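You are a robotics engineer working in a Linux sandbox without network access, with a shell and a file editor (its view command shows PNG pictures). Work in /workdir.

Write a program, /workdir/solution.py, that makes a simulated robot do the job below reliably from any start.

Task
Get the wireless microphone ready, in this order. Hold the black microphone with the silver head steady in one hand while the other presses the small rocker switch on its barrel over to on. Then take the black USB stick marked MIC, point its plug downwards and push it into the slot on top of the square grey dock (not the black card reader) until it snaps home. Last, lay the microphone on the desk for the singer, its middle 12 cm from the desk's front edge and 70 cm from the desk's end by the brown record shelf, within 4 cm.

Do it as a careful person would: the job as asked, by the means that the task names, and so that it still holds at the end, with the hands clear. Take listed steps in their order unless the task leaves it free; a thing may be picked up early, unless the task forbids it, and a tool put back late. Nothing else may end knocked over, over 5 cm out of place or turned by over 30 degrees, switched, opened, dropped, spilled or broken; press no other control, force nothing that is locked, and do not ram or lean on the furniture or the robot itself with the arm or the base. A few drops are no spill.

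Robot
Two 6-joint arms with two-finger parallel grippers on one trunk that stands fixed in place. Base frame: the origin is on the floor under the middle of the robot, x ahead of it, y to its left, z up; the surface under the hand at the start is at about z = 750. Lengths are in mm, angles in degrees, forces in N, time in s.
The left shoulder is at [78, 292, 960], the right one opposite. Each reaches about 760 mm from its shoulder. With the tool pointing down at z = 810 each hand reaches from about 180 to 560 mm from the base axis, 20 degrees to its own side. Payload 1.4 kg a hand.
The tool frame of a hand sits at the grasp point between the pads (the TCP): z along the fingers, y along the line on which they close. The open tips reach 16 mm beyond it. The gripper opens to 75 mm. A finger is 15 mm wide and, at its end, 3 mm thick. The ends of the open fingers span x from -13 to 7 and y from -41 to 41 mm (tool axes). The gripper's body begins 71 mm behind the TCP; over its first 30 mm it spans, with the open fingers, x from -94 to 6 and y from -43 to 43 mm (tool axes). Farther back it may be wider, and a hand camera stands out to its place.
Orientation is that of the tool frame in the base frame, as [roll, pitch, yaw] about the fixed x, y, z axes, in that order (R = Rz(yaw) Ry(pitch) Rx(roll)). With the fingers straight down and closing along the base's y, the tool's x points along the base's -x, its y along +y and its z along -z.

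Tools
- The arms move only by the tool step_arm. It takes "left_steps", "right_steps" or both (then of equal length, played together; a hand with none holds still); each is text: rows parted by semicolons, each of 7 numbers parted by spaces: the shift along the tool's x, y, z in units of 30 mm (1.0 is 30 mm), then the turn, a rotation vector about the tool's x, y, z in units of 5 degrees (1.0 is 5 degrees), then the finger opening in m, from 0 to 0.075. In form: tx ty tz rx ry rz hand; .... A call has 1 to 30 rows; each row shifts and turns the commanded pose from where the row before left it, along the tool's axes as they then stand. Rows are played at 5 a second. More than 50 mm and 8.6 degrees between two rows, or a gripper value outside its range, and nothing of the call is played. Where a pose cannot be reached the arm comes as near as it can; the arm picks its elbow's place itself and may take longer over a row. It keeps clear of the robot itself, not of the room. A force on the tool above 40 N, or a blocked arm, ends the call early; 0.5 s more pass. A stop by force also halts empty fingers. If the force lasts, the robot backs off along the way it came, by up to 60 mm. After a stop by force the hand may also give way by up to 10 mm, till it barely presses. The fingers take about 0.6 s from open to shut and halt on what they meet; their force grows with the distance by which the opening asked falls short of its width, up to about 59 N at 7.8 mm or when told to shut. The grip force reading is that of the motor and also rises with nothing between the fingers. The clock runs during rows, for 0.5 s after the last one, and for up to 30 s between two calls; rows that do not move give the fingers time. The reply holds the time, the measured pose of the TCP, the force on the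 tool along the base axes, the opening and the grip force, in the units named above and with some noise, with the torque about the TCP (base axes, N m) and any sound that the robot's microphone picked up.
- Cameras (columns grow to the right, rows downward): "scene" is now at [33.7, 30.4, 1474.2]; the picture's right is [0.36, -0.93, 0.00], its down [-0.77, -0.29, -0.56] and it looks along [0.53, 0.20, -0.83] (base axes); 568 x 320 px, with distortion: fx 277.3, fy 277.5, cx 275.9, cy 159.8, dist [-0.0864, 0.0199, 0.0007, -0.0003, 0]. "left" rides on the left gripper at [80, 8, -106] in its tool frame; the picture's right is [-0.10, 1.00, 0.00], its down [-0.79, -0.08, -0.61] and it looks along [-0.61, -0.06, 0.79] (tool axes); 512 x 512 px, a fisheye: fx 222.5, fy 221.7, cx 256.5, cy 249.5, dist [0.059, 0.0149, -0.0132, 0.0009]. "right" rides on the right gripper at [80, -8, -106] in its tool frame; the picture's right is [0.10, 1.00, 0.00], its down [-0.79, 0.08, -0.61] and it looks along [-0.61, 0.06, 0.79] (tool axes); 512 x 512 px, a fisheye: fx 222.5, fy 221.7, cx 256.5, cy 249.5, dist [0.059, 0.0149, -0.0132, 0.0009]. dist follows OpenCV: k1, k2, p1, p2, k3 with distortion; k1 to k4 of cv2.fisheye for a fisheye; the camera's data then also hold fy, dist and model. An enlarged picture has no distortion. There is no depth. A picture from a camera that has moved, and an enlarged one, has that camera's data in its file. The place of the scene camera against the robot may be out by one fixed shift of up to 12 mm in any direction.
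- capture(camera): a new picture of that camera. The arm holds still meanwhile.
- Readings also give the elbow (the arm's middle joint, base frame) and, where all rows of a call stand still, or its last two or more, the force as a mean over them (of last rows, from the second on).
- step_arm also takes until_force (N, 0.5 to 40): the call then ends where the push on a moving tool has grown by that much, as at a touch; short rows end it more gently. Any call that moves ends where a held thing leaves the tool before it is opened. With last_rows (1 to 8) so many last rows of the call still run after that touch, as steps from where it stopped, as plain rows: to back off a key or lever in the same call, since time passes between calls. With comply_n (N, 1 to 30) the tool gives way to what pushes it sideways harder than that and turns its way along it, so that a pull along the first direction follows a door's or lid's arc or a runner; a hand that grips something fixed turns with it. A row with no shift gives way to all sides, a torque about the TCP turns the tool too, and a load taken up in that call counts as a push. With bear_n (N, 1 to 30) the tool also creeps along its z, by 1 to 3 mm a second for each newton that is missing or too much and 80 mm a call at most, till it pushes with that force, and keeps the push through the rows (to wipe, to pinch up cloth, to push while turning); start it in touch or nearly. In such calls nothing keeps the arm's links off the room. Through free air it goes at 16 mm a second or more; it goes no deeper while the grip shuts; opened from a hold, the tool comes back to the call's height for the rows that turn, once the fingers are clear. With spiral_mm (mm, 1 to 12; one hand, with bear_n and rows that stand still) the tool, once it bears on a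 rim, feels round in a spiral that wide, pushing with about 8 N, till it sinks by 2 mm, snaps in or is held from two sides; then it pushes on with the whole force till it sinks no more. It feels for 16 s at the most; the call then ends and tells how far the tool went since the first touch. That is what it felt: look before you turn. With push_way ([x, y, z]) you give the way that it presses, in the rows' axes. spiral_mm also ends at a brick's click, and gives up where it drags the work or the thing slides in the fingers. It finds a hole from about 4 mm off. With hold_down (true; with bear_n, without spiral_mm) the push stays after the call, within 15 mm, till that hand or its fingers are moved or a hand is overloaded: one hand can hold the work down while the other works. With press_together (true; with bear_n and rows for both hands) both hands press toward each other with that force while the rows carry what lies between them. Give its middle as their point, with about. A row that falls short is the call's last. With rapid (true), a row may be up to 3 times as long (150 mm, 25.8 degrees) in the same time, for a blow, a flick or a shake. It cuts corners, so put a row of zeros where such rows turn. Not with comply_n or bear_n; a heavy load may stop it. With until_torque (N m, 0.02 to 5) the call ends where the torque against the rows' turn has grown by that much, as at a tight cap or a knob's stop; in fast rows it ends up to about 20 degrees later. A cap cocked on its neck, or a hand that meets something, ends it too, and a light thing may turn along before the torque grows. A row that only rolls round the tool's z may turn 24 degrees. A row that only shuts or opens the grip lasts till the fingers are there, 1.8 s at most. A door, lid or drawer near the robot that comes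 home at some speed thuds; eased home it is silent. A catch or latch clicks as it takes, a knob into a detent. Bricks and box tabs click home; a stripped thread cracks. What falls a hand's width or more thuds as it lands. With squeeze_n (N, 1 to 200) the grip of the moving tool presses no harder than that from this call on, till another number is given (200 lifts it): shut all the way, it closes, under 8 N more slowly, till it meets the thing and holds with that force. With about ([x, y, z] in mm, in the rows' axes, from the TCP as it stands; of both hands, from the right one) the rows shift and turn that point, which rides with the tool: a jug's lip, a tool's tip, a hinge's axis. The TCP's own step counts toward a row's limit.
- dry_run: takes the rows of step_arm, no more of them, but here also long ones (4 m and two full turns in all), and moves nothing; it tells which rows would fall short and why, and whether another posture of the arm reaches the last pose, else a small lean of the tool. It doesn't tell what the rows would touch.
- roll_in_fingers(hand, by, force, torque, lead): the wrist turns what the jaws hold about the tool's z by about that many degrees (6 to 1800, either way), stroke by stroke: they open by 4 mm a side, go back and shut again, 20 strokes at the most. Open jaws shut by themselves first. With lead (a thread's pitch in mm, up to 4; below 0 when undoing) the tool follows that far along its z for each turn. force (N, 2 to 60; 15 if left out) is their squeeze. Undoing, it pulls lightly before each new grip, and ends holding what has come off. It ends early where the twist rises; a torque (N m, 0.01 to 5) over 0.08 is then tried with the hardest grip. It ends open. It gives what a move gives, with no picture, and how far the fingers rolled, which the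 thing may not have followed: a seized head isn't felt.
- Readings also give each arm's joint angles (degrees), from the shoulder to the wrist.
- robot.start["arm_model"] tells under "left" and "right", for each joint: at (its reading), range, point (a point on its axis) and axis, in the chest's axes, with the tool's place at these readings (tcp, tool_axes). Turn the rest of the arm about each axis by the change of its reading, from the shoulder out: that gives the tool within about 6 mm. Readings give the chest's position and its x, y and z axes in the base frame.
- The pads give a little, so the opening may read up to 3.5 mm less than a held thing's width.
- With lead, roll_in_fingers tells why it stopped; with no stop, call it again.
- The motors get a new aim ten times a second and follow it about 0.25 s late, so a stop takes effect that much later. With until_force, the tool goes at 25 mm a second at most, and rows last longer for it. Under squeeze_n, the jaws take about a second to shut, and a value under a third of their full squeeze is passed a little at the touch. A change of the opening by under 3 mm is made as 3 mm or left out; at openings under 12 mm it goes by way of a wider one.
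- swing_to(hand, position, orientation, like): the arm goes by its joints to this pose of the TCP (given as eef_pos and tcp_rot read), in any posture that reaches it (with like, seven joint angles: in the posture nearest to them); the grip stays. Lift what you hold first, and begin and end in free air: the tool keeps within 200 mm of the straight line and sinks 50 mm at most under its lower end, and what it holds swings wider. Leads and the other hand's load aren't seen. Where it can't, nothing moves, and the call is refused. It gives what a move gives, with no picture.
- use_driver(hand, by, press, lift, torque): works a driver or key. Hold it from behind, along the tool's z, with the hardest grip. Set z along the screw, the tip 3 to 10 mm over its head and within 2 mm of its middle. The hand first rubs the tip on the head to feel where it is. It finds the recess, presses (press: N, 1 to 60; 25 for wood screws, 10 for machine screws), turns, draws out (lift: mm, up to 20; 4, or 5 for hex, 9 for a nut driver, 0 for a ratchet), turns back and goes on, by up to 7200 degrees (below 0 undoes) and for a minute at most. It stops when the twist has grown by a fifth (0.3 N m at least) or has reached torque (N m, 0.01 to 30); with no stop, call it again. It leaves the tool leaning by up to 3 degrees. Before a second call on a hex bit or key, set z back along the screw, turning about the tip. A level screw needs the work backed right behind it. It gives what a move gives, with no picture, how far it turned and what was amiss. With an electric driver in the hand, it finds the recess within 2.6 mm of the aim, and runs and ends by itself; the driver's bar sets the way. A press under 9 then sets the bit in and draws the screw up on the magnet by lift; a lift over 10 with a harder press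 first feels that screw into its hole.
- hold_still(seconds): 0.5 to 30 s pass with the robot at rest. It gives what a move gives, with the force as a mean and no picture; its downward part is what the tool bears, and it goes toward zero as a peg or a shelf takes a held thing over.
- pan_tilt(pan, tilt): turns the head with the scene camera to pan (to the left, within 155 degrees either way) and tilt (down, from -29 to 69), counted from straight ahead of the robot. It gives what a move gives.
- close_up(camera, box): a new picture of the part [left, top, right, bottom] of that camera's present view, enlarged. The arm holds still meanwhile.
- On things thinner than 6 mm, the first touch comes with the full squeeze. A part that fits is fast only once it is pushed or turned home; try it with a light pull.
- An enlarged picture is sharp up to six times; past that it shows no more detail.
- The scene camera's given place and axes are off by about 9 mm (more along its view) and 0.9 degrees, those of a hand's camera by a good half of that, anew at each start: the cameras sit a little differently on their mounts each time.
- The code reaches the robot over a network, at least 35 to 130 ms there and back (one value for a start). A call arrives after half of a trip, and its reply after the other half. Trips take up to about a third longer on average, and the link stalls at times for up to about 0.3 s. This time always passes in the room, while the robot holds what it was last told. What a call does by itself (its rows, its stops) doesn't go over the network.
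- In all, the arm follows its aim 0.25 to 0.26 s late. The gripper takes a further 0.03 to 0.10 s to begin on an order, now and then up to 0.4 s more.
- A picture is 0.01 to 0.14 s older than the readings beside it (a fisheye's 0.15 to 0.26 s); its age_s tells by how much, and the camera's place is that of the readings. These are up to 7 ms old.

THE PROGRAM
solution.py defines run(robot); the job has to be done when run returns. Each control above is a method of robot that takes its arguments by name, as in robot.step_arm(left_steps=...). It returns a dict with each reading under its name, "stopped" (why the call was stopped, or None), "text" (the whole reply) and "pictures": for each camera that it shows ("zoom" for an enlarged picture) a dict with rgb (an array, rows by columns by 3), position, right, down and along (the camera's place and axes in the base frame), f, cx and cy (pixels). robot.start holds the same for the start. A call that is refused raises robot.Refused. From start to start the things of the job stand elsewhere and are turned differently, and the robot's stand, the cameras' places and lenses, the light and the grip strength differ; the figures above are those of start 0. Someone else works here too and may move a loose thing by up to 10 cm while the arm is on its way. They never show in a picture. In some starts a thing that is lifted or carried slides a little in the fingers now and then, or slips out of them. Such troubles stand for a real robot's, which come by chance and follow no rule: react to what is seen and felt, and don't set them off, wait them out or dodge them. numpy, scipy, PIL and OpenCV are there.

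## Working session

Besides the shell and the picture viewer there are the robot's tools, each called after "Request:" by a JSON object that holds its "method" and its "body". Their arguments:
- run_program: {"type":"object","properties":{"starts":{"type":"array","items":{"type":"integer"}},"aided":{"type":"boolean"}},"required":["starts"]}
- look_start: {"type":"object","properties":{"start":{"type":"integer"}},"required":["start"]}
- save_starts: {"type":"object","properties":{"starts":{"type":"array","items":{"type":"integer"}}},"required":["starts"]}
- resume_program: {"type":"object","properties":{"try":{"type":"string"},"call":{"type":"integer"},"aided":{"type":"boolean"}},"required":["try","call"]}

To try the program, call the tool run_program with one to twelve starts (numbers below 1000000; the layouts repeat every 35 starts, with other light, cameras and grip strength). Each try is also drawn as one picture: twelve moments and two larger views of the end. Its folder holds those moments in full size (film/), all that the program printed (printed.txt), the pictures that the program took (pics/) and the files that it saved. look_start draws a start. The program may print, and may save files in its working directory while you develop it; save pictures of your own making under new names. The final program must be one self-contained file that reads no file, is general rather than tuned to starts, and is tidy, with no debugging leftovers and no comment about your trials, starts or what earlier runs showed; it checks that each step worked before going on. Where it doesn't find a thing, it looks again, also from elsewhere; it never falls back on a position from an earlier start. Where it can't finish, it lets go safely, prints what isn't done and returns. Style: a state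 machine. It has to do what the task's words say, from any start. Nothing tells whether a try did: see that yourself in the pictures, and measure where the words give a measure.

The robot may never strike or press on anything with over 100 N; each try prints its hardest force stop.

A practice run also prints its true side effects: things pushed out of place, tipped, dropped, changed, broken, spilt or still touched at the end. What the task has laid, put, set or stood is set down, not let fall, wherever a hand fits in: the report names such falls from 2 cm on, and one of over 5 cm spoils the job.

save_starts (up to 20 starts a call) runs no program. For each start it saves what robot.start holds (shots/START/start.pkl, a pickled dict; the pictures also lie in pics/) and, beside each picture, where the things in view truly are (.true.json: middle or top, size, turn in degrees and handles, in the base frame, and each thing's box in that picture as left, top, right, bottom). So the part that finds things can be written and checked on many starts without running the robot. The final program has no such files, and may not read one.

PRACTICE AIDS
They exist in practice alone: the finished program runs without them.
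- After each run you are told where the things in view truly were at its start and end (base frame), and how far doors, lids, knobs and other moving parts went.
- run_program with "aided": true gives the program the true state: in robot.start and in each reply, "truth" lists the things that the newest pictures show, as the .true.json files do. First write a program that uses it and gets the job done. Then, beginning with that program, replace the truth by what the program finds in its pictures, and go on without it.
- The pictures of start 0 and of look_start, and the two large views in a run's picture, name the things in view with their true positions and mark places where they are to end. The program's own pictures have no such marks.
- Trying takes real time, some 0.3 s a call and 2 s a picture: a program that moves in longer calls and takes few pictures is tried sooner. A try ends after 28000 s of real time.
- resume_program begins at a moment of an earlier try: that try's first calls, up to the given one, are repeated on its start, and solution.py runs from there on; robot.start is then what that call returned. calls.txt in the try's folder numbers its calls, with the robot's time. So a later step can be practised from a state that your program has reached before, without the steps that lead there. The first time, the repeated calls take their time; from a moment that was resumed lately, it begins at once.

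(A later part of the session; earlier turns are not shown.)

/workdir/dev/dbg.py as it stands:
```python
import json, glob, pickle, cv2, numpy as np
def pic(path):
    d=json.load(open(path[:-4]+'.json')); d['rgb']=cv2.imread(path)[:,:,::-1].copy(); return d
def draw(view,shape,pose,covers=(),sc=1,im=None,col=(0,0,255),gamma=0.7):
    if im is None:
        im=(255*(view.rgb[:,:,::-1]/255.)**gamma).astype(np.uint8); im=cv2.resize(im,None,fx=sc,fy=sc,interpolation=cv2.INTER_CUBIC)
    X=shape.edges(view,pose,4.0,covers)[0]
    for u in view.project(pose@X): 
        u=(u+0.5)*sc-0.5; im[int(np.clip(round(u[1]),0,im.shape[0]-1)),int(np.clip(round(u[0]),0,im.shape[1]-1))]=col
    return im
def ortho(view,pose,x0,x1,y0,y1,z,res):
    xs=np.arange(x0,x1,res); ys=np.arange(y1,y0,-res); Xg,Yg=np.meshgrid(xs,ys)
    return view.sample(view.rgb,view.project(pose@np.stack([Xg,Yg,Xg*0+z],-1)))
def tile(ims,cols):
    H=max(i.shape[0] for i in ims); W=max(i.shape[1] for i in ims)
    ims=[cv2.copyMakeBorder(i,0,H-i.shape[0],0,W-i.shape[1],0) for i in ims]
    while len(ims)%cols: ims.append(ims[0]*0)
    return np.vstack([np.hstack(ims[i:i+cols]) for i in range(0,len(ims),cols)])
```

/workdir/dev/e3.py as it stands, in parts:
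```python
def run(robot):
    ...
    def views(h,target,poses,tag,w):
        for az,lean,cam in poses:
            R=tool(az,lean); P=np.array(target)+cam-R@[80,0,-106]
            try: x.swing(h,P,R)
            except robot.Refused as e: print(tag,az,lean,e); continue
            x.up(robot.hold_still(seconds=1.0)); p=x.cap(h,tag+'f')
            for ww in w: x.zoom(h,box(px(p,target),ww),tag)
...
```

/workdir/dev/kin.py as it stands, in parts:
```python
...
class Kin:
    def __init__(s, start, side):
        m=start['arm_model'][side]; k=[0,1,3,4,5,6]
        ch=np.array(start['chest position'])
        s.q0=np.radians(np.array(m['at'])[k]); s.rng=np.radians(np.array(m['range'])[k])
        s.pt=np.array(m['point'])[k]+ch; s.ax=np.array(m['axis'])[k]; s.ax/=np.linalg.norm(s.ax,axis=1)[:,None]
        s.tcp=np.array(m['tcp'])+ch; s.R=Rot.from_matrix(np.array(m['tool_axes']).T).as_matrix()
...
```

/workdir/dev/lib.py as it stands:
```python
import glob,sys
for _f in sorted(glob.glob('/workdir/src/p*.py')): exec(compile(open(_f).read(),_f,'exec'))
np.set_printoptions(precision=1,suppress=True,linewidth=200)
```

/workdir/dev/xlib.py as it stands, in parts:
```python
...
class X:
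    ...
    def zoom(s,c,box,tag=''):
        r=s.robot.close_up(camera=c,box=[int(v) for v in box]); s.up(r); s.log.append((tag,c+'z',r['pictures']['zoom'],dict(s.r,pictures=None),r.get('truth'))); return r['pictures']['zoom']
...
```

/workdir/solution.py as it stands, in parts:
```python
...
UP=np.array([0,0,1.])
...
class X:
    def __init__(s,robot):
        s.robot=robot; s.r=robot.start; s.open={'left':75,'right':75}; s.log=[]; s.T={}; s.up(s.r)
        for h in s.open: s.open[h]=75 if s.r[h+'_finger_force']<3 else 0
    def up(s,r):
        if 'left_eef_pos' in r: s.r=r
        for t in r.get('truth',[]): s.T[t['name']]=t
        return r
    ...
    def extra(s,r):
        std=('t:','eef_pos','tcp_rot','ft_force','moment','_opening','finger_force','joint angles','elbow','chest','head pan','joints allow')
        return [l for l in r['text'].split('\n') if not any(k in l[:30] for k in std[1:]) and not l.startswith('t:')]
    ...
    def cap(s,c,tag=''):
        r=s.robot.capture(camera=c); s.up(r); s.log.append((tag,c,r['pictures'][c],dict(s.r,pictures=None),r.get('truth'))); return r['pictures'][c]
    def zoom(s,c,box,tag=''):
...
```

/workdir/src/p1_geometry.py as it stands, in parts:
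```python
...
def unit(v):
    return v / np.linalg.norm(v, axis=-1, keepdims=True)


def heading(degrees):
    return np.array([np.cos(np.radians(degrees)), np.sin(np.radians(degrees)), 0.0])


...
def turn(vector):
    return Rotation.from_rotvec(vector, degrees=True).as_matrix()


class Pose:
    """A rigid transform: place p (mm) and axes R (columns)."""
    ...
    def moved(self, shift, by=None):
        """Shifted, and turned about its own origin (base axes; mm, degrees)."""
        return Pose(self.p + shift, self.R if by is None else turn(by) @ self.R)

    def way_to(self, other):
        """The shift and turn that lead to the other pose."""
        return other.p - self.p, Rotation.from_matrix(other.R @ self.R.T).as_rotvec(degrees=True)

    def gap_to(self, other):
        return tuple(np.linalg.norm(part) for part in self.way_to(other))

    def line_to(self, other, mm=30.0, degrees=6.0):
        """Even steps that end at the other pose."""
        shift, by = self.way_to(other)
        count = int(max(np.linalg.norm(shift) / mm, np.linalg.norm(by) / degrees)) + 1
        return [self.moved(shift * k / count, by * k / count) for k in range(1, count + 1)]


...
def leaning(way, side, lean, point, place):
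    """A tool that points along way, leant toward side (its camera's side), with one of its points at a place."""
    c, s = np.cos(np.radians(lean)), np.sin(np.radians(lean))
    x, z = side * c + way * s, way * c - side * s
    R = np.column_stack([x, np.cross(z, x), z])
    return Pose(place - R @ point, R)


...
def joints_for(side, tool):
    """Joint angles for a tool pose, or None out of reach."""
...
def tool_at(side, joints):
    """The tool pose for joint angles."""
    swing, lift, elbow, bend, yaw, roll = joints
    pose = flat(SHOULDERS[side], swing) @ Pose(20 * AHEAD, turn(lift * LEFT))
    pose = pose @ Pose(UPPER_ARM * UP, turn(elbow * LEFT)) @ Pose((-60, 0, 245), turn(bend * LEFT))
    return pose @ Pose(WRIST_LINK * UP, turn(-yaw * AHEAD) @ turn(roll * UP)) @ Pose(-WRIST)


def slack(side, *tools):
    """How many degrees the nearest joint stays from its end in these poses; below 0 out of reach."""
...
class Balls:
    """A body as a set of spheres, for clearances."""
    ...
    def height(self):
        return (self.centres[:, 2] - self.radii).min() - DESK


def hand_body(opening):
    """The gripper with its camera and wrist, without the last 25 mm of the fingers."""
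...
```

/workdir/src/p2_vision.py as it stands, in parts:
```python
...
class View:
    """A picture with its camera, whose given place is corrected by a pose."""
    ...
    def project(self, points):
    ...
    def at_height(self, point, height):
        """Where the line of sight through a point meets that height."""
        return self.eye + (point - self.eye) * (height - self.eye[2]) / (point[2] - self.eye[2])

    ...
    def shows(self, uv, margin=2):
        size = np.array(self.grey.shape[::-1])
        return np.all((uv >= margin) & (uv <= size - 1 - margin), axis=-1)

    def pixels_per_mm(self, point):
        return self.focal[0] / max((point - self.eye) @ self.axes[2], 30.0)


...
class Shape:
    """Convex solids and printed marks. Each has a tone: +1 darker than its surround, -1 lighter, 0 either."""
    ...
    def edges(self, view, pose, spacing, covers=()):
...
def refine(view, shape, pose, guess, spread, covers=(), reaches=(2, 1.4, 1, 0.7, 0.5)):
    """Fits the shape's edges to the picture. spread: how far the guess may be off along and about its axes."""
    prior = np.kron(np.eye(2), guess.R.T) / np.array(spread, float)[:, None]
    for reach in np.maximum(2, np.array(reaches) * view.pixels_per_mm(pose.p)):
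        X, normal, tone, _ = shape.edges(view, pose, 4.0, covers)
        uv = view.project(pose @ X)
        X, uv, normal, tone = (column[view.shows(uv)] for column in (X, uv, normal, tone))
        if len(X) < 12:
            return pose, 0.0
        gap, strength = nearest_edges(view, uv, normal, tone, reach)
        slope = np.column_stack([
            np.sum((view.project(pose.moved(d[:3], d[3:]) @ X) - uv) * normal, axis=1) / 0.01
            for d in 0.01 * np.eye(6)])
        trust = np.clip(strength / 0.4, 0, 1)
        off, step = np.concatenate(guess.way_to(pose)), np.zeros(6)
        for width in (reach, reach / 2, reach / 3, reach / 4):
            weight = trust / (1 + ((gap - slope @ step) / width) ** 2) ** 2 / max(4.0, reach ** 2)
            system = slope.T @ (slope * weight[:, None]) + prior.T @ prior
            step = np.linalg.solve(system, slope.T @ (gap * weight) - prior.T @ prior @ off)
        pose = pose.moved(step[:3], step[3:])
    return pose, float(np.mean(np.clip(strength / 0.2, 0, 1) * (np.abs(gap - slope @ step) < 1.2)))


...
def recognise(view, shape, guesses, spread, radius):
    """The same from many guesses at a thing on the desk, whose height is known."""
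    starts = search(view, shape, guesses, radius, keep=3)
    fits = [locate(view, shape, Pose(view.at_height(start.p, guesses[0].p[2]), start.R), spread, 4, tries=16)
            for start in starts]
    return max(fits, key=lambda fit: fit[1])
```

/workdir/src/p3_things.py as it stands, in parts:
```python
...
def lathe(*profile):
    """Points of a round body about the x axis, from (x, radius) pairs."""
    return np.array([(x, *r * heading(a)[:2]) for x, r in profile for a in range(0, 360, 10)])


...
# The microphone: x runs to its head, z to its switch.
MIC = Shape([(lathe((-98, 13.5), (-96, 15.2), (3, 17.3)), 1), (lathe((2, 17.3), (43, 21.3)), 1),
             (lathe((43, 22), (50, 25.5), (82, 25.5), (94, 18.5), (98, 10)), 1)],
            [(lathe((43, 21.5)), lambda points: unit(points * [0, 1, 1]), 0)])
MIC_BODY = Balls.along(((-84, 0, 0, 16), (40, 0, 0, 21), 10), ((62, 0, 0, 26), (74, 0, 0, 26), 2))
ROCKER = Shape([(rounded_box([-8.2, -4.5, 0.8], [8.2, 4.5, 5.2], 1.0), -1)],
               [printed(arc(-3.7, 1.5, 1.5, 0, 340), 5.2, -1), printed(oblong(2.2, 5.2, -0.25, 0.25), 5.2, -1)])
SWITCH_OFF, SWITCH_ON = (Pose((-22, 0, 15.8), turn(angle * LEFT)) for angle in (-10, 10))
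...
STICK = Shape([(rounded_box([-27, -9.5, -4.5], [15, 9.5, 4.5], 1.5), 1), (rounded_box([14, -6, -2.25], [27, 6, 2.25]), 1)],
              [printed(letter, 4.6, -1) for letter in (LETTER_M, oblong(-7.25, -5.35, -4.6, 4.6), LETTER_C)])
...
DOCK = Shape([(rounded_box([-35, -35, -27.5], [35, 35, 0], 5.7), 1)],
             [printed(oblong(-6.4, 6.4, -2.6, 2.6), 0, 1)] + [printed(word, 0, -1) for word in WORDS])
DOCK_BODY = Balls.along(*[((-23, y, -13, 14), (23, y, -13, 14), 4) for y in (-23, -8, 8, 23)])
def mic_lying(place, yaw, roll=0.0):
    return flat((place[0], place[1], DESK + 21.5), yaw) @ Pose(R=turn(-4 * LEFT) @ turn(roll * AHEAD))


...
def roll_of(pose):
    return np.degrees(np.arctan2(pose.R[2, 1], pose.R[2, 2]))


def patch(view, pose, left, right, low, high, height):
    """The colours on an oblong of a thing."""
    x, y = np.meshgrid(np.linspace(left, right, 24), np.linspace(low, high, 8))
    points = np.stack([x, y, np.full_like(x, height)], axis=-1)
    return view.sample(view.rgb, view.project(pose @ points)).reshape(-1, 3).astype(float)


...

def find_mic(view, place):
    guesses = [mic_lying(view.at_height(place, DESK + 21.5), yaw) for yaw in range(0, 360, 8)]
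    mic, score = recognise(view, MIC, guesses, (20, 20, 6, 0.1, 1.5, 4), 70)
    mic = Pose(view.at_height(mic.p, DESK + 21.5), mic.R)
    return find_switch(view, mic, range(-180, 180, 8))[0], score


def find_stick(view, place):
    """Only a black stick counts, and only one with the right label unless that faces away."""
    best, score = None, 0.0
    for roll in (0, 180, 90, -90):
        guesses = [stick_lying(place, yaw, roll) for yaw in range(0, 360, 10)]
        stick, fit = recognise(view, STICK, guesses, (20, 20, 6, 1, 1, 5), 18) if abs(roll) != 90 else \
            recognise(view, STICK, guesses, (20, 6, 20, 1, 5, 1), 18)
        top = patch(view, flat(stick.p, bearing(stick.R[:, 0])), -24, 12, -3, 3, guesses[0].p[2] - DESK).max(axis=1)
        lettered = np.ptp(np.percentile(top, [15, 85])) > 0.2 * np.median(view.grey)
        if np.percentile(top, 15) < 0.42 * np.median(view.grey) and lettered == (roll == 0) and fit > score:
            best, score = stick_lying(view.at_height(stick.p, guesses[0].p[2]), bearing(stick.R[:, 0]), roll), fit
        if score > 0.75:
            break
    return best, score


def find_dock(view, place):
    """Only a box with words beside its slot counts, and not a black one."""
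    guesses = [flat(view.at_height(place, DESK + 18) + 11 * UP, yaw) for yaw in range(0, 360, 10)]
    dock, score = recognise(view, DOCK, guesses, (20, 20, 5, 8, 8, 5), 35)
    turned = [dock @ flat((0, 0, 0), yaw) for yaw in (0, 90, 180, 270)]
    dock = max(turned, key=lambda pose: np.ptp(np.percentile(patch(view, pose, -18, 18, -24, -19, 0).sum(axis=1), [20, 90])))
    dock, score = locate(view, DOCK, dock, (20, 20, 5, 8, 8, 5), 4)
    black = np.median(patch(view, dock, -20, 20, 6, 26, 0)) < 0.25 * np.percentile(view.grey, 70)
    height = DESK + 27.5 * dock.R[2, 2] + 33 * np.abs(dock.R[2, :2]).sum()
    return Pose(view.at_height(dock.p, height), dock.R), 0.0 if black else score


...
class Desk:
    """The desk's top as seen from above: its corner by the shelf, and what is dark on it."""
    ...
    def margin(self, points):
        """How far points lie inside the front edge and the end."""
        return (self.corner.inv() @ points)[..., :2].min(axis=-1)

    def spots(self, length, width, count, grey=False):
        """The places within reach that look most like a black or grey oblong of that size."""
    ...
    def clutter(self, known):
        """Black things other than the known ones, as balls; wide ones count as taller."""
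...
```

View /workdir/dev/v.png

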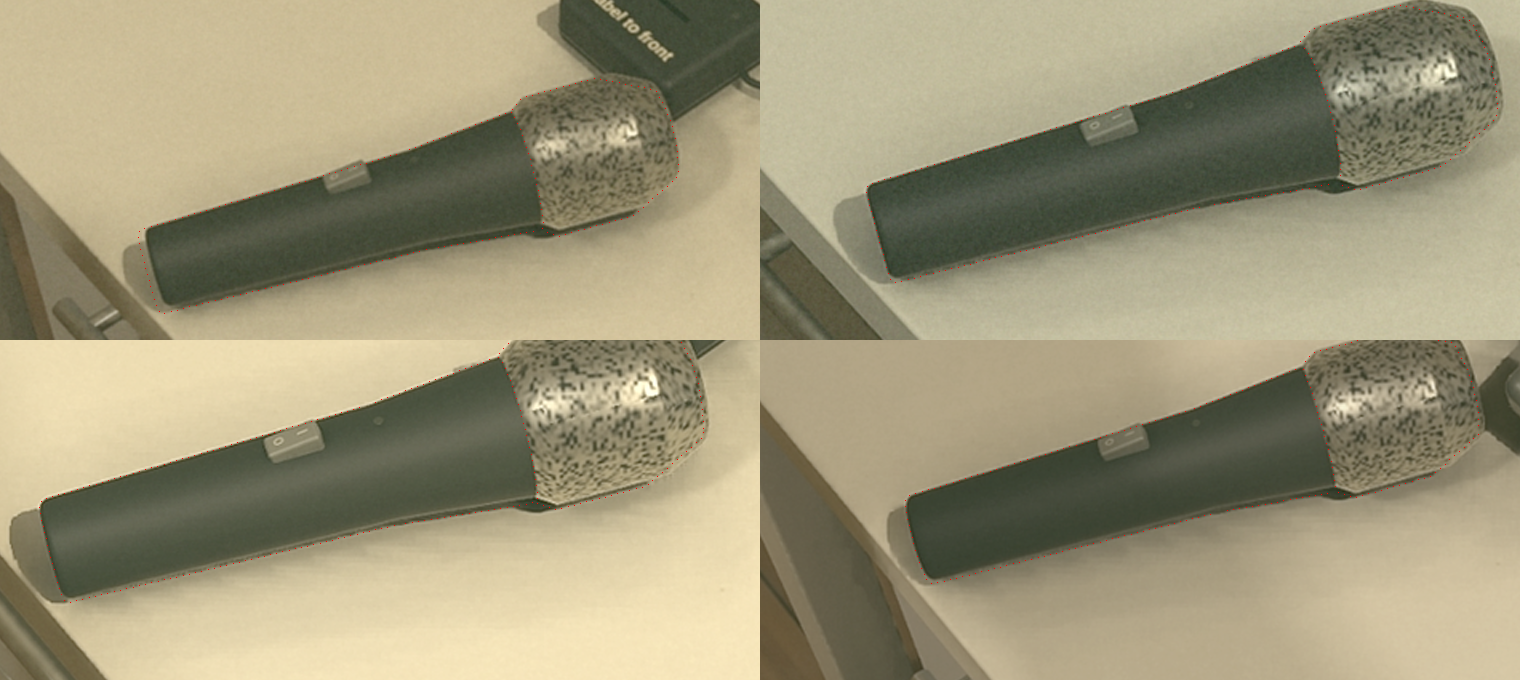

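```bash
cd /workdir/src; python3 - <<'E'
s=open('p3_things.py').read()
a=s.index("MIC = Shape("); b=s.index("MIC_BODY")
s=s[:a]+'''MIC = Shape([(lathe((-99, 14.0), (-98, 15.0), (3, 17.3)), 1), (lathe((2, 17.3), (44, 21.4)), 1),
             (lathe((44, 21.8), (49.5, 25.5), (78, 25.5), (97, 16.5), (99, 10)), 1)],
            [(lathe((44, 21.5)), lambda points: unit(points * [0, 1, 1]), 0)])
'''+s[b:]
open('p3_things.py','w').write(s)
E
cat > p4_arm.py <<'E'


# ---------------------------------------------------------------- moving and looking

class Setback(Exception):
    """A step did not work out."""


class Thing:
    """Something of the job, with the pose that it is believed to have."""

    def __init__(self, name, shape, body, pose):
        self.name, self.shape, self.body, self.pose = name, shape, body, pose

    def balls(self):
        return self.body.at(self.pose)


class Link:
    """The robot, with its newest readings."""

    def __init__(self, robot):
        self.robot, self.readings = robot, robot.start

    def call(self, control, **arguments):
        try:
            reply = getattr(self.robot, control)(**arguments)
        except self.robot.Refused as refusal:
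            raise Setback(f"{control} was refused: {refusal}") from refusal
        if "left_eef_pos" in reply:
            self.readings = reply
        return reply

    def enlarge(self, camera, whole, points, margin):
        """An enlarged picture of points, with a margin (mm); whole is that camera's full view."""
        uv = whole.project((points[:, None] + margin * np.vstack([np.eye(3), -np.eye(3)])).reshape(-1, 3))
        size = np.array(whole.grey.shape[::-1])
        half = np.clip(np.ptp(uv, axis=0) / 2, size / 12, size / 3)
        middle = np.clip((uv.min(axis=0) + uv.max(axis=0)) / 2, half, size - half)
        box = [int(edge) for edge in (*(middle - half), *(middle + half))]
        return self.call("close_up", camera=camera, box=box)["pictures"]["zoom"]


def finger_outlines(opening, whole=False):
    corners = np.array([(1, 7.2, -9), (1, 2.7, 16), (1, 0, 16), (-10.8, 0, 16.8), (-40.4, 0, -22)])
    if whole:
        corners = np.vstack([corners, [(6, 0, -70), (6, 30, -65), (-80, 0, -70), (-80, 30, -65)]])
    return [(corners + [0, opening / 2, 0]) * [1, sign, 1] for sign in (-1, 1)]


class Arm:
    """One arm. Its readings are off by a shift and a turn, which each sight of a known thing measures anew."""

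    def __init__(self, link, side):
        self.link, self.side = link, side
        self.view = View(link.readings["pictures"][side], self.reading.inv())
        self.shift, self.turn = np.zeros(3), np.zeros(3)
        self.lens_shift = None
        self.asked_opening = 75.0
        self.thing = self.hold = None

    @property
    def reading(self):
        angles = Rotation.from_euler("xyz", self.link.readings[self.side + "_tcp_rot"], degrees=True)
        return Pose(self.link.readings[self.side + "_eef_pos"], angles.as_matrix())

    @property
    def pose(self):
        return self.reading.moved(self.shift, self.turn)

    @property
    def opening(self):
        return self.link.readings[self.side + "_opening"]

    def as_read(self, pose):
        return pose.moved(-self.shift, -self.turn)

    def balls(self):
        return hand_body(self.opening).at(self.pose)

    def take(self, thing):
        self.thing, self.hold = thing, self.pose.inv() @ thing.pose

    def play(self, poses, **options):
        """Goes through the poses, one a row; gives the last reply."""
        rows, last = [], self.reading
        for pose in map(self.as_read, poses):
            shift, by = last.way_to(pose)
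            rows.append(" ".join(f"{v:.4f}" for v in (*(shift @ last.R / 30), *(by @ last.R / 5), self.asked_opening / 1000)))
            last = pose
        for first in range(0, len(rows), 30):
            reply = self.link.call("step_arm", **{self.side + "_steps": ";".join(rows[first:first + 30])}, **options)
            if self.thing:
                self.thing.pose = self.pose @ self.hold
            if reply["stopped"]:
                break
        return reply

    def follow(self, poses):
        stopped = self.play(poses)["stopped"]
        if stopped:
            raise Setback(f"the {self.side} arm was stopped: {stopped}")

    def move(self, goal, step=20.0, within=4.0):
        """In a straight line, with up to two corrections."""
        for _ in range(3):
            self.follow(self.pose.line_to(goal, step) + [goal])
            if self.pose.gap_to(goal)[0] < within:
                break

    def travel(self, goal, obstacles):
        """By the joints, in an arch as high as the obstacles ask."""
        first, last = (joints_for(self.side, pose) for pose in (self.reading, self.as_read(goal)))
        if first is None or last is None:
            return self.move(goal)
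        body = hand_body(self.opening) + Balls(TIP[None], np.array([8.0]))
        if self.thing:
            body += self.thing.body.at(self.hold)

        def room(pose):
            return min(body.at(pose).gap(obstacles), body.at(pose).height())

        routes, wanted = [], min(40, room(self.pose) - 3, room(goal) - 3)
        for arch in (0, 3, 6, 10, 15, 22):
            shares = np.linspace(0, 1, 4 + int(np.abs(last - first).max() / 4))[1:]
            route = [tool_at(self.side, first + (last - first) * s - np.eye(6)[1] * arch * min(1, 4 * s, 4 - 4 * s))
                     .moved(self.shift, self.turn) for s in shares]
            routes.append((min(map(room, route)), -arch, route))
            if routes[-1][0] >= wanted:
                break
        stops = [self.pose] + max(routes)[2]
        self.follow([pose for a, b in zip(stops, stops[1:]) for pose in a.line_to(b, 45, 8)] + [goal])
        if self.pose.gap_to(goal)[0] > 6:
            self.move(goal)

    def fingers(self, opening, **options):
        self.asked_opening = opening
        self.play([self.pose] * 5, **options)

    def look(self, points, margin):
        """An enlarged picture of the points, from the hand as it is believed to stand."""
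        picture = self.link.enlarge(self.side, self.view, self.pose.inv() @ points, margin)
        return View(picture, self.pose @ Pose(np.zeros(3) if self.lens_shift is None else self.lens_shift) @ self.reading.inv())

    def covers(self):
        """What the fingers and the thing in them hide."""
        held = [self.thing.pose @ points for points, _ in self.thing.shape.solids] if self.thing else []
        return [self.pose @ points for points in finger_outlines(self.opening, whole=True)] + held

    def gauge_camera(self):
        """Finds where the camera sits against the open fingers, which must have the bright desk behind them."""
        outlines = finger_outlines(self.opening)
        view = self.look(self.pose @ np.vstack([points[:4] for points in outlines]), 14)
        seen, score = locate(view, Shape([(points, 1) for points in outlines]), self.pose, (4, 4, 4, 0.4, 0.4, 0.4), 12, tries=12)
        if score > 0.45:
            self.lens_shift = (0 if self.lens_shift is None else self.lens_shift) + TIP - self.pose.inv() @ (seen @ TIP)

    def adopt(self, seen, believed):
        """Puts the difference between a thing as seen and as believed down to the arm's readings."""
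        self.shift, self.turn = self.reading.way_to(believed @ seen.inv() @ self.pose)
        if self.thing:
            self.thing.pose = self.pose @ self.hold

    def sight(self, thing, doubt, hidden=()):
        """Takes the arm's bearings from a thing that is within doubt (mm) of where it is believed to be."""
        self.link.call("hold_still", seconds=0.5)
        view = self.look(thing.balls().centres, thing.body.radii.max() + doubt)
        angle = 1 + doubt / 9
        spread = (*[doubt / 3] * 3, 0.1 if thing.shape is MIC else angle, angle, angle)
        seen, score = locate(view, thing.shape, thing.pose, spread, doubt, self.covers() + list(hidden))
        if score < 0.5:
            raise Setback(f"the {self.side} hand does not see the {thing.name} where it was")
        self.adopt(seen, thing.pose)
E
cat > p5_plans.py <<'E'


# ---------------------------------------------------------------- choosing poses

PARKED = {side: leaning(-UP, -AHEAD, 0, np.zeros(3), np.array(place))
          for side, place in (("left", (250, 470, 1030)), ("right", (230, -500, 1030)))}


def optimise(merit, low, high, draws=250):
    """The values between low and high with the best merit, by random draws that close in; and that merit."""
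    dice = np.random.default_rng(0)
    low, high = np.array(low, float), np.array(high, float)
    best, top = None, -np.inf
    for width, count in ((None, draws), (0.25, 80), (0.1, 80), (0.04, 60)):
        for _ in range(count):
            values = np.clip(dice.normal(best, width * (high - low)), low, high) if width else dice.uniform(low, high)
            value = merit(*values)
            if value > top:
                best, top = values, value
    return best, top


def mic_grip(mic, along, lean, roll=0.0):
    """A tool pose across the barrel, leant toward the tail, with the tips below the axis."""
    level = mic @ Pose(R=turn((roll - roll_of(mic)) * AHEAD))
    return level @ leaning(-UP, -AHEAD, lean, TIP, np.array([along, 0, -10]))


def plan_press(mic, hold, desk, obstacles):
    """Where the left hand offers the microphone, and the right hand's pose on the end of its switch."""
    left, right = hand_body(32).at(hold.inv()), hand_body(0)

    def poses(x, y, yaw, roll, side, lean):
        offered = mic.moved((x, y, 14), yaw * UP) @ Pose(R=turn((roll - roll_of(mic)) * AHEAD))
        return offered, leaning(-UP, heading(side), lean, TIP, offered @ SWITCH_OFF @ PRESS_POINT)

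    def merit(x, y, yaw, roll, side, lean):
        offered, tool = poses(x, y, yaw, roll, side, lean)
        reach = min(slack("left", offered @ hold.inv()), slack("right", tool, tool.moved(60 * UP)))
        if reach < 0:
            return reach - 100
        body = MIC_BODY.at(offered)
        way = body + MIC_BODY.at(mic.line_to(offered, np.hypot(x, y) / 1.9 + 1, 90)[0])
        room = min(reach, left.at(offered).gap(right.at(tool)) / 2, right.at(tool).gap(body + obstacles), left.at(offered).height(),
                   way.gap(obstacles) + 15 - min(5, MIC_BODY.at(mic).gap(obstacles)), desk.margin(body.centres).min())
        return min(room, 15) - np.hypot(x, y) / 40 - abs(yaw) / 20 - abs(roll) / 10 - abs(lean - 35) / 6

    values, top = optimise(merit, (-150, -150, -35, -25, -180, 15), (80, 80, 35, 25, -60, 52))
    return (*poses(*values), top, values)
E
sed -i 's|^SWITCH_OFF, SWITCH_ON = .*|&\nPRESS_POINT = np.array([5.0, 0.0, 5.2])|' p3_things.py
cd ../dev; cat > debug.py <<'E'


# ================================================================ debug hooks (dev only)
import pickle, time
np.set_printoptions(precision=1, suppress=True, linewidth=200)
FITS, SHEET = [], []
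def _name(shape): return {id(MIC):'mic',id(STICK):'stick',id(DOCK):'dock',id(ROCKER):'rocker'}.get(id(shape),'other')
def _pic(v): return dict(rgb=v.rgb,position=v.eye,right=v.axes[0],down=v.axes[1],along=v.axes[2],f=v.focal[0],cx=v.centre[0],cy=v.centre[1])
def note(view,shape,pose,score,guess=None,covers=(),spread=None,radius=None):
    im=(255*(view.rgb[:,:,::-1]/255.)**0.7).astype(np.uint8)
    for u in view.project(pose@shape.edges(view,pose,4.0,covers)[0]):
        if view.shows(u): im[int(round(u[1])),int(round(u[0]))]=(0,0,255)
    cv2.putText(im,f'{len(FITS)} {_name(shape)} {score:.2f} t{LINK[0].readings["t"]:.0f}',(4,20),0,0.7,(255,255,0),2)
    cv2.imwrite(f'fit{len(FITS):02d}.png',im)
    g=guess or pose
    FITS.append(dict(name=_name(shape),pic=_pic(view),pose=(pose.p,pose.R),guess=(g.p,g.R),covers=list(covers),spread=spread,radius=radius,score=score,t=LINK[0].readings['t'],readings={k:v for k,v in LINK[0].readings.items() if k not in('pictures','truth','arm_model')}))
    if guess is not None: LOG.write(f'   fit {len(FITS)-1} {_name(shape)} {score:.2f} {guess.way_to(pose)[0]} {guess.way_to(pose)[1]}\n')
LOG=open('log.txt','w',buffering=1); LINK=[None]
_locate,_find_switch=locate,find_switch
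def locate(view,shape,guess,spread,radius,covers=(),tries=50):
    pose,score=_locate(view,shape,guess,spread,radius,covers,tries)
    if view.rgb.shape[0]==512: note(view,shape,pose,score,guess,covers,spread,radius)
    return pose,score
def find_switch(view,mic,rolls,covers=()):
    r=_find_switch(view,mic,rolls,covers); note(view,ROCKER,r[1],r[2],mic@SWITCH_OFF,covers); return r
_call=Link.call
def _logged(self,control,**a):
    LINK[0]=self; r=_call(self,control,**a)
    if 'left_eef_pos' in r and control!='hold_still':
        std=('eef_pos','tcp_rot','ft_force','moment','_opening','finger_force','joint angles','elbow','chest','head pan','joints allow','mean force')
        extra=[l for l in r['text'].split('\n') if not any(k in l[:30] for k in std) and not l.startswith('t:')]
        h='left' if 'left_steps' in a else 'right'; o={k:v for k,v in a.items() if 'steps' not in k}
        LOG.write(f"{r['t']:.1f} {h[0]} n{a.get(h+'_steps','').count(';')+1} {o or ''} {r[h+'_eef_pos']} {r[h+'_tcp_rot']} F{r[h+'_ft_force']} o{r[h+'_opening']}/{r[h+'_finger_force']} {extra or ''}\n")
    return r
Link.call=_logged
_run=run
def run(robot):
    try: _run(robot)
    finally: pickle.dump(FITS,open('fits.pkl','wb'))
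E
cat > e5.py <<'E'

def run(robot):
    link=Link(robot); L,R=Arm(link,'left'),Arm(link,'right'); none=Balls(np.zeros((0,3)),np.zeros(0))
    for a in (R,L):
        if a.pose.p[2]<950: a.move(a.pose.moved((-40,0,70)))
        a.travel(PARKED[a.side],none)
    link.call('pan_tilt',pan=3,tilt=54); link.call('hold_still',seconds=0.6)
    whole=View(link.call('capture',camera='scene')['pictures']['scene']); desk=Desk(whole)
    def find(f,spots,margin):
        for p in spots:
            pose,sc=f(View(link.enlarge('scene',whole,p[None],margin)),p); print(f.__name__,p,sc)
            if sc>0.6: return pose
    mic=Thing('mic',MIC,MIC_BODY,find(find_mic,desk.spots(180,34,3),100))
    dock=Thing('dock',DOCK,DOCK_BODY,find(find_dock,desk.spots(66,66,4,True),70))
    obstacles=desk.clutter(mic.balls())+dock.balls()
    grip=mic_grip(mic.pose,-62,35); L.asked_opening=56
    L.travel(grip.moved(75*UP),obstacles+mic.balls()); link.call('hold_still',seconds=0.5); L.gauge_camera(); print('lens',L.lens_shift)
    L.sight(mic,35); print('err',L.shift,L.turn)
    L.move(grip.moved(35*UP)); L.sight(mic,8); print('err',L.shift,L.turn)
    L.move(grip,step=12,within=2); L.fingers(0); L.take(mic); home=mic.pose
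    offered,tool,top,v=plan_press(mic.pose,L.hold,desk,obstacles); print(top,v)
    L.move(L.pose.moved(14*UP),step=7); L.move(offered@L.hold.inv(),step=12)
    link.call('hold_still',seconds=0.5)
    vw=L.look(mic.balls().centres,30); seen,sc=locate(vw,MIC,mic.pose,(3,3,3,.1,4,2),8,L.covers()[:2])
    vw=View(link.enlarge('scene',whole,mic.balls().centres,40)); note(vw,MIC,mic.pose,0)
    R.asked_opening=40; R.travel(tool.moved(60*UP),obstacles+mic.balls()+L.balls()); link.call('hold_still',seconds=0.5); R.gauge_camera(); print('lens',R.lens_shift)
    R.fingers(0,squeeze_n=15); R.sight(mic,35,L.covers()[:2]); print('err',R.shift,R.turn)
    def switch():
        link.call('hold_still',seconds=0.5); vw=R.look((mic.pose@SWITCH_OFF).p[None],25)
        m,sw,sc=find_switch(vw,mic.pose,range(-30,31,6),R.covers()); return m,sw
    m,sw=switch()
    for h in (25,10):
        R.move(Pose(tool.p+sw@PRESS_POINT-tool@TIP+h*UP,tool.R),within=2); m,sw=switch(); print('tip',sw.inv()@(R.pose@TIP))
    p0=Pose(tool.p+sw@PRESS_POINT-tool@TIP,tool.R); R.move(p0.moved(4*UP),within=1.5)
    for k in range(9):
        r=R.play([R.pose.moved(-2*m.R[:,2])]*2); t=[t['now'] for t in link.call('capture',camera='right').get('truth',[]) if t['name']=='microphone switch']
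        print(k,sw.inv()@(R.pose@TIP),r['right_ft_force'],L.reading.p,r['left_ft_force'],t)
        if t and t[0]>8: break
    R.move(p0.moved(25*UP)); switch(); R.move(tool.moved(60*UP)); switch(); R.sight(mic,8,L.covers()[:2])
    R.travel(PARKED['right'],obstacles+L.balls())
    L.move((home@L.hold.inv()).moved(14*UP),step=12); L.move(home@L.hold.inv(),step=6); L.thing=None; L.fingers(56); L.move(L.pose.moved(75*UP)); L.sight(mic,15)
    vw=L.look((mic.pose@SWITCH_OFF).p[None],25); find_switch(vw,mic.pose,range(-30,31,6))
    L.travel(PARKED['left'],obstacles); link.call('hold_still',seconds=0.5); find(find_mic,[mic.pose.p],100)
E
cat > build.sh <<'E'
#!/bin/bash
# build.sh [experiment.py] -> solution.py with debug hooks;  build.sh final -> tidy program
cd /workdir
if [ "$1" = final ]; then cat src/p*.py > solution.py; else cat src/p*.py ${1:+dev/$1} dev/debug.py > solution.py; fi
python3 -m py_compile solution.py
E
chmod +x build.sh; ./build.sh e5.py
cat > sheet.py <<'E'
import sys,glob,cv2,numpy as np
from dbg import tile
run=glob.glob(f'/workdir/runs/{sys.argv[1]}*')[0]; cols=int(sys.argv[2]); sc=float(sys.argv[3])
fs=[f'{run}/fit{int(k):02d}.png' for k in sys.argv[4:]] or sorted(glob.glob(run+'/fit*.png'))
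cv2.imwrite('/workdir/dev/v.png',tile([cv2.resize(cv2.imread(f),None,fx=sc,fy=sc,interpolation=cv2.INTER_AREA) for f in fs],cols))
E
```

```text
(no output)
```

Request:
{"method": "run_program", "body": {"starts": [0], "aided": true}}

```text
start 0: the program crashed; ended at 21 s after 11 calls; force stops 0; side effects: none; picture: runs/010_start0/film.png
truly, at the start (base frame, mm): wireless microphone middle [557.0, 137.0, 772.0], turned -135.0 degrees; microphone switch middle [552.0, 159.0, 787.0], turned to -10.0 degrees (shut -10.0, open 10.0); usb dock middle [638.0, -63.0, 766.0], turned 92.0 degrees; desk front top [173.0, -315.0, 750.0], turned -135.0 degrees; pitch wheel middle [417.0, -368.0, 790.0], turned to -0.0 degrees (shut -40.0, open 40.0); modulation wheel middle [396.0, -389.0, 790.0], turned to -0.0 degrees (shut 0.0, open 80.0); volume slider middle [374.0, -412.0, 813.0], slid to 22.0 (shut 0.0, open 44.0); octave down button middle [461.0, -409.0, 807.0], slid to -0.0 (shut 0.0, open 2.0); octave up button middle [440.0, -431.0, 807.0], slid to -0.0 (shut 0.0, open 2.0); first octave c key middle [358.0, -442.0, 799.0], turned to -0.0 degrees (shut 0.0, open 3.0); midi keyboard power switch middle [418.0, -454.0, 808.0], turned to 10.0 degrees (shut -10.0, open 10.0); first octave d key middle [341.0, -462.0, 799.0], turned to -0.0 degrees (shut 0.0, open 3.0); first octave c sharp key middle [373.0, -473.0, 804.0], turned to -0.0 degrees (shut 0.0, open 3.0); first octave e key middle [322.0, -480.0, 799.0], turned to -0.0 degrees (shut 0.0, open 3.0); first octave d sharp key middle [353.0, -494.0, 804.0], turned to -0.0 degrees (shut 0.0, open 3.0); first octave f key middle [307.0, -493.0, 799.0], turned to -0.0 degrees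 (shut 0.0, open 3.0)
truly, at the end (base frame, mm): wireless microphone middle [557.0, 137.0, 772.0], turned -135.0 degrees; usb dock middle [638.0, -63.0, 766.0], turned 92.0 degrees; desk front top [173.0, -315.0, 750.0], turned -135.0 degrees; first octave b key middle [254.0, -548.0, 799.0], turned to -0.0 degrees (shut 0.0, open 3.0); first octave a key middle [273.0, -531.0, 799.0], turned to -0.0 degrees (shut 0.0, open 3.0); second octave c key middle [242.0, -563.0, 799.0], turned to -0.0 degrees (shut 0.0, open 3.0); first octave g key middle [291.0, -512.0, 799.0], turned to -0.0 degrees (shut 0.0, open 3.0); first octave a sharp key middle [286.0, -564.0, 804.0], turned to -0.0 degrees (shut 0.0, open 3.0); first octave g sharp key middle [305.0, -544.0, 804.0], turned to -0.0 degrees (shut 0.0, open 3.0); second octave d key middle [224.0, -583.0, 799.0], turned to -0.0 degrees (shut 0.0, open 3.0); second octave c sharp key middle [257.0, -594.0, 804.0], turned to -0.0 degrees (shut 0.0, open 3.0); first octave f key middle [307.0, -493.0, 799.0], turned to -0.0 degrees (shut 0.0, open 3.0); first octave f sharp key middle [324.0, -524.0, 804.0], turned to -0.0 degrees (shut 0.0, open 3.0); first octave e key middle [322.0, -480.0, 799.0], turned to -0.0 degrees (shut 0.0, open 3.0); second octave e key middle [205.0, -601.0, 799.0], turned to -0.0 degrees (shut 0.0, open 3.0); second octave d sharp key middle [237.0, -615.0, 804.0], turned to -0.0 degrees (shut 0.0, open 3.0)
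truly, parts that move: microphone switch turns from -10 (shut) to 10 (open) degrees: -10 at the start, -10 to -10 on the way, -10 at the end; pitch wheel turns from -40 (shut) to 40 (open) degrees: -0 at the start, -0 to -0 on the way, -0 at the end; modulation wheel turns from 0 (shut) to 80 (open) degrees: -0 at the start, -0 to -0 on the way, -0 at the end; volume slider slides from 0 (shut) to 44 (open) mm: 22 at the start, 22 to 22 on the way, 22 at the end; octave down button slides from 0 (shut) to 2 (open) mm: -0 at the start, -0 to -0 on the way, -0 at the end; octave up button slides from 0 (shut) to 2 (open) mm: -0 at the start, -0 to -0 on the way, -0 at the end; first octave c key turns from 0 (shut) to 3 (open) degrees: -0 at the start, -0 to -0 on the way, -0 at the end; midi keyboard power switch turns from -10 (shut) to 10 (open) degrees: 10 at the start, 10 to 10 on the way, 10 at the end
find_mic [571. 134. 750.] 0.5335563984323055
find_mic [ 298. -466.  750.] 0.5088003195968329
find_mic [ 376. -391.  750.] 0.4216951244080548
find_dock [655. -88. 750.] 0.6960567151798921
Traceback (most recent call last):
  File "solution.py", line 840, in run
    try: _run(robot)
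         ~~~~^^^^^^^
  File "solution.py", line 774, in run
    obstacles=desk.clutter(mic.balls())+dock.balls()
                           ~~~~~~~~~^^
  File "solution.py", line 553, in balls
    return self.body.at(self.pose)
           ~~~~~~~~~~~~^^^^^^^^^^^
  File "solution.py", line 130, in at
    return Balls(pose @ self.centres, self.radii)
                 ~~~~~^~~~~~~~~~~~~~
ValueError: matmul: Input operand 0 does not have enough dimensions (has 0, gufunc core with signature (n?,k),(k,m?)->(n?,m?) requires 1)
```

```bash
cd /workdir/dev; wc -l ../src/*.py; cat ../runs/010_start0/log.txt; python3 - <<'E'
from lib import *
from dbg import *
import glob
fs=sorted(glob.glob('../runs/010_start0/pics/*zoom.png')); ims=[]
for f,fn,p,sh in ((fs[0],find_mic,[571,134,750.],MIC),(fs[3],find_dock,[655,-88,750.],DOCK)):
    v=View(pic(f)); P,sc=fn(v,np.array(p)); print(P.p,sc,v.pixels_per_mm(P.p)); ims.append(draw(v,sh,P,sc=1.5))
cv2.imwrite('v.png',tile(ims,2))
E
```

```text
  150 ../src/p1_geometry.py
  200 ../src/p2_vision.py
  187 ../src/p3_things.py
  173 ../src/p4_arm.py
   49 ../src/p5_plans.py
  759 total
1.9 r n6  [354.9, -300.9, 950.3] [179.7, -0.7, 180.0] F[0.4, 0.4, -2.1] o75.0/0.0 
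2.9 r n2  [357.4, -300.5, 954.6] [179.7, 0.1, 180.0] F[0.6, -0.3, -2.8] o75.0/0.0 
6.3 r n14  [231.7, -501.7, 1027.8] [179.7, 0.0, 179.8] F[2.3, -0.7, -0.1] o75.0/0.2 
10.4 l n18  [248.5, 468.0, 1030.4] [179.8, -0.2, -179.9] F[-1.5, -2.9, -2.2] o75.0/0.1 
11.7 r n1 {'pan': 3, 'tilt': 54} [231.7, -501.7, 1028.0] [179.8, 0.0, 179.7] F[0.8, 0.0, -0.9] o75.0/0.1 
   fit 0 rocker 0.83 [10.1  1.1 -7.9] [-16.8  49.9  -4.4]
   fit 1 rocker 0.49 [  9.5 -10.9  -7.5] [47.9 36.  -7.1]
   fit 2 rocker 0.45 [ -9.1  12.1 -23.5] [-79.  -83.7  14.3]
[556.  111.4 771.5] 0.5335563984323055 1.8820289092984102
[639.2 -89.2 777.8] 0.6960567151798921 1.7979184607457206
```

View /workdir/dev/v.png

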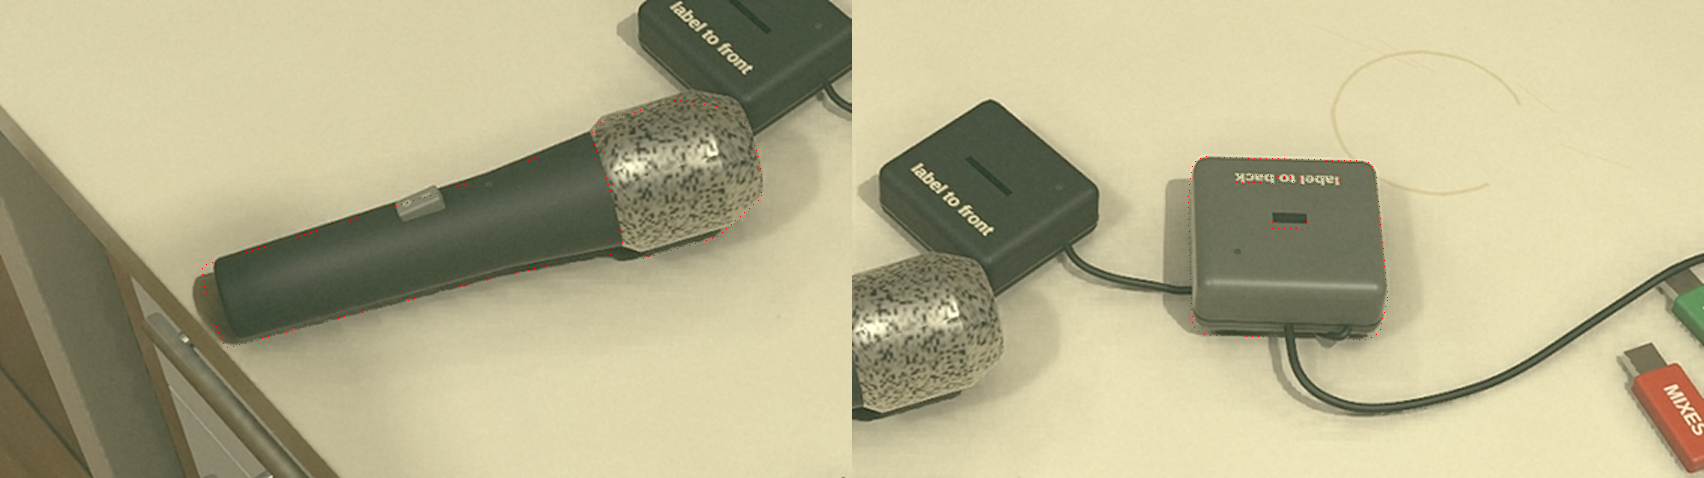

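```bash
cd /workdir/src; python3 - <<'E'
s=open('p3_things.py').read()
a=s.index("def find_mic("); b=s.index("def find_stick(")
s=s[:a]+'''def find_mic(view, place):
    """Only a black barrel with a lighter head counts."""
    guesses = [mic_lying(view.at_height(place, DESK + 21.5), yaw) for yaw in range(0, 360, 8)]
    mic, score = recognise(view, MIC, guesses, (20, 20, 20, 0.1, 1.5, 4), 70)
    mic = Pose(view.at_height(mic.p, DESK + 21.5), mic.R)
    barrel, head = (np.percentile(patch(view, mic, *span, -8, 8, 0), share) for span, share in (((-90, 30), 80), ((58, 88), 50)))
    if barrel > min(0.8 * head, 0.45 * np.percentile(view.grey, 70)):
        return mic, 0.0
    return find_switch(view, mic, range(-180, 180, 8))[0], score


'''+s[b:]
s=s.replace("(20, 20, 6, 1, 1, 5)","(20, 20, 15, 1, 1, 5)").replace("(20, 6, 20, 1, 5, 1)","(20, 15, 20, 1, 5, 1)").replace("(20, 20, 5, 8, 8, 5)","(20, 20, 15, 8, 8, 5)")
open('p3_things.py','w').write(s)
s=open('p2_vision.py').read()
s=s.replace("(np.abs(gap - slope @ step) < 1.2)","(np.abs(gap - slope @ step) < 0.7 * reach)")
open('p2_vision.py','w').write(s)
s=open('p4_arm.py').read()
s=s.replace("if score < 0.5:","if score < 0.3:")
open('p4_arm.py','w').write(s)
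E
cd ../dev; sed -i 's/if sc>0.6/if sc>0.45/' e5.py; ./build.sh e5.py
```

```text
(no output)
```

Request:
{"method": "run_program", "body": {"starts": [0], "aided": true}}

```text
start 0: the program ran to its end; ended at 114 s after 98 calls; force stops 0; side effects: none; picture: runs/011_start0/film.png
truly, at the start (base frame, mm): wireless microphone middle [557.0, 137.0, 772.0], turned -135.0 degrees; microphone switch middle [552.0, 159.0, 787.0], turned to -10.0 degrees (shut -10.0, open 10.0); usb dock middle [638.0, -63.0, 766.0], turned 92.0 degrees; desk front top [173.0, -315.0, 750.0], turned -135.0 degrees; pitch wheel middle [417.0, -368.0, 790.0], turned to -0.0 degrees (shut -40.0, open 40.0); modulation wheel middle [396.0, -389.0, 790.0], turned to -0.0 degrees (shut 0.0, open 80.0); volume slider middle [374.0, -412.0, 813.0], slid to 22.0 (shut 0.0, open 44.0); octave down button middle [461.0, -409.0, 807.0], slid to -0.0 (shut 0.0, open 2.0); octave up button middle [440.0, -431.0, 807.0], slid to -0.0 (shut 0.0, open 2.0); first octave c key middle [358.0, -442.0, 799.0], turned to -0.0 degrees (shut 0.0, open 3.0); midi keyboard power switch middle [418.0, -454.0, 808.0], turned to 10.0 degrees (shut -10.0, open 10.0); first octave d key middle [341.0, -462.0, 799.0], turned to -0.0 degrees (shut 0.0, open 3.0); first octave c sharp key middle [373.0, -473.0, 804.0], turned to -0.0 degrees (shut 0.0, open 3.0); first octave e key middle [322.0, -480.0, 799.0], turned to -0.0 degrees (shut 0.0, open 3.0); first octave d sharp key middle [353.0, -494.0, 804.0], turned to -0.0 degrees (shut 0.0, open 3.0); first octave f key middle [307.0, -493.0, 799.0], turned to -0.0 degrees (shut 0.0, open 3.0)
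truly, at the end (base frame, mm): wireless microphone middle [558.0, 138.0, 772.0], turned -136.0 degrees; microphone switch middle [553.0, 161.0, 787.0], turned to -10.0 degrees (shut -10.0, open 10.0); usb dock middle [638.0, -63.0, 766.0], turned 92.0 degrees; desk front top [173.0, -315.0, 750.0], turned -135.0 degrees; first octave a key middle [273.0, -531.0, 799.0], turned to -0.0 degrees (shut 0.0, open 3.0); first octave g key middle [291.0, -512.0, 799.0], turned to -0.0 degrees (shut 0.0, open 3.0); first octave b key middle [254.0, -548.0, 799.0], turned to -0.0 degrees (shut 0.0, open 3.0); first octave f key middle [307.0, -493.0, 799.0], turned to -0.0 degrees (shut 0.0, open 3.0); second octave c key middle [242.0, -563.0, 799.0], turned to -0.0 degrees (shut 0.0, open 3.0); first octave g sharp key middle [305.0, -544.0, 804.0], turned to -0.0 degrees (shut 0.0, open 3.0); first octave a sharp key middle [286.0, -564.0, 804.0], turned to -0.0 degrees (shut 0.0, open 3.0); first octave e key middle [322.0, -480.0, 799.0], turned to -0.0 degrees (shut 0.0, open 3.0); first octave f sharp key middle [324.0, -524.0, 804.0], turned to -0.0 degrees (shut 0.0, open 3.0); second octave d key middle [224.0, -583.0, 799.0], turned to -0.0 degrees (shut 0.0, open 3.0); second octave c sharp key middle [257.0, -594.0, 804.0], turned to -0.0 degrees (shut 0.0, open 3.0); first octave d key middle [341.0, -462.0, 799.0], turned to -0.0 degrees (shut 0.0, open 3.0)
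truly, parts that move: microphone switch turns from -10 (shut) to 10 (open) degrees: -10 at the start, -10 to -10 on the way, -10 at the end; pitch wheel turns from -40 (shut) to 40 (open) degrees: -0 at the start, -0 to -0 on the way, -0 at the end; modulation wheel turns from 0 (shut) to 80 (open) degrees: -0 at the start, -0 to -0 on the way, -0 at the end; volume slider slides from 0 (shut) to 44 (open) mm: 22 at the start, 22 to 22 on the way, 22 at the end; octave down button slides from 0 (shut) to 2 (open) mm: -0 at the start, -0 to -0 on the way, -0 at the end; octave up button slides from 0 (shut) to 2 (open) mm: -0 at the start, -0 to -0 on the way, -0 at the end; first octave c key turns from 0 (shut) to 3 (open) degrees: -0 at the start, -0 to -0 on the way, -0 at the end; midi keyboard power switch turns from -10 (shut) to 10 (open) degrees: 10 at the start, 10 to 10 on the way, 10 at the end
find_mic [571. 131. 750.] 0.6239466235555452
find_dock [658. -88. 750.] 0.7666016983263421
lens [ 1.4 -2.8  1.8]
err [ -7.2 -16.4  -2.4] [-2.1 -0.7  1.8]
err [ -5.  -17.2  -2.5] [-2.5 -0.8  2.1]
13.195247329024886 [ -39.7  -21.9   -0.3    2.2 -104.    37.6]
lens [-3.4 -4.4  4.3]
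err [  4.7 -21.6  -4.9] [-2.4 -0.5  4.4]
tip [ 14.7 -17.9  13.4]
tip [ 6.6  2.2 16.8]
0 [ 4.4 -0.7  4.6] [0.8, 0.4, -1.4] [506.6 160.9 788.2] [-0.8, 0.4, 3.2] [-10.0]
1 [ 4.4 -0.7  4.6] [2.7, 0.3, -0.3] [506.6 160.9 788.2] [-0.7, 1.4, 3.1] [-10.0]
2 [3.9 0.4 4.9] [-0.7, -0.5, -1.0] [506.6 160.9 788.2] [-0.6, 1.3, 2.6] [-10.0]
3 [4.1 0.5 3.2] [5.1, 2.3, 0.0] [506.6 160.9 788.2] [-0.7, 1.0, 2.9] [-10.0]
4 [ 3.5 -0.3 -0.3] [2.0, 1.5, -0.1] [506.6 160.9 788.2] [-0.7, 0.5, 2.3] [-10.0]
5 [ 3.5  0.5 -0.3] [3.5, 2.9, 0.3] [506.6 160.9 788.2] [-0.5, 0.5, 2.7] [-10.0]
6 [ 3.3  0.4 -3. ] [4.2, 2.4, 0.3] [506.6 160.9 788.2] [-0.4, 0.3, 2.3] [-10.0]
7 [ 3.   0.7 -3.5] [3.1, 2.1, -0.5] [506.6 160.9 788.2] [-0.8, 1.3, 2.3] [-10.0]
8 [ 2.5  0.4 -5.7] [4.2, 3.0, 0.0] [506.6 160.9 788.2] [0.1, 0.1, 3.2] [-10.0]
find_mic [564.3 100.  773.3] 0.7256209561016769
```

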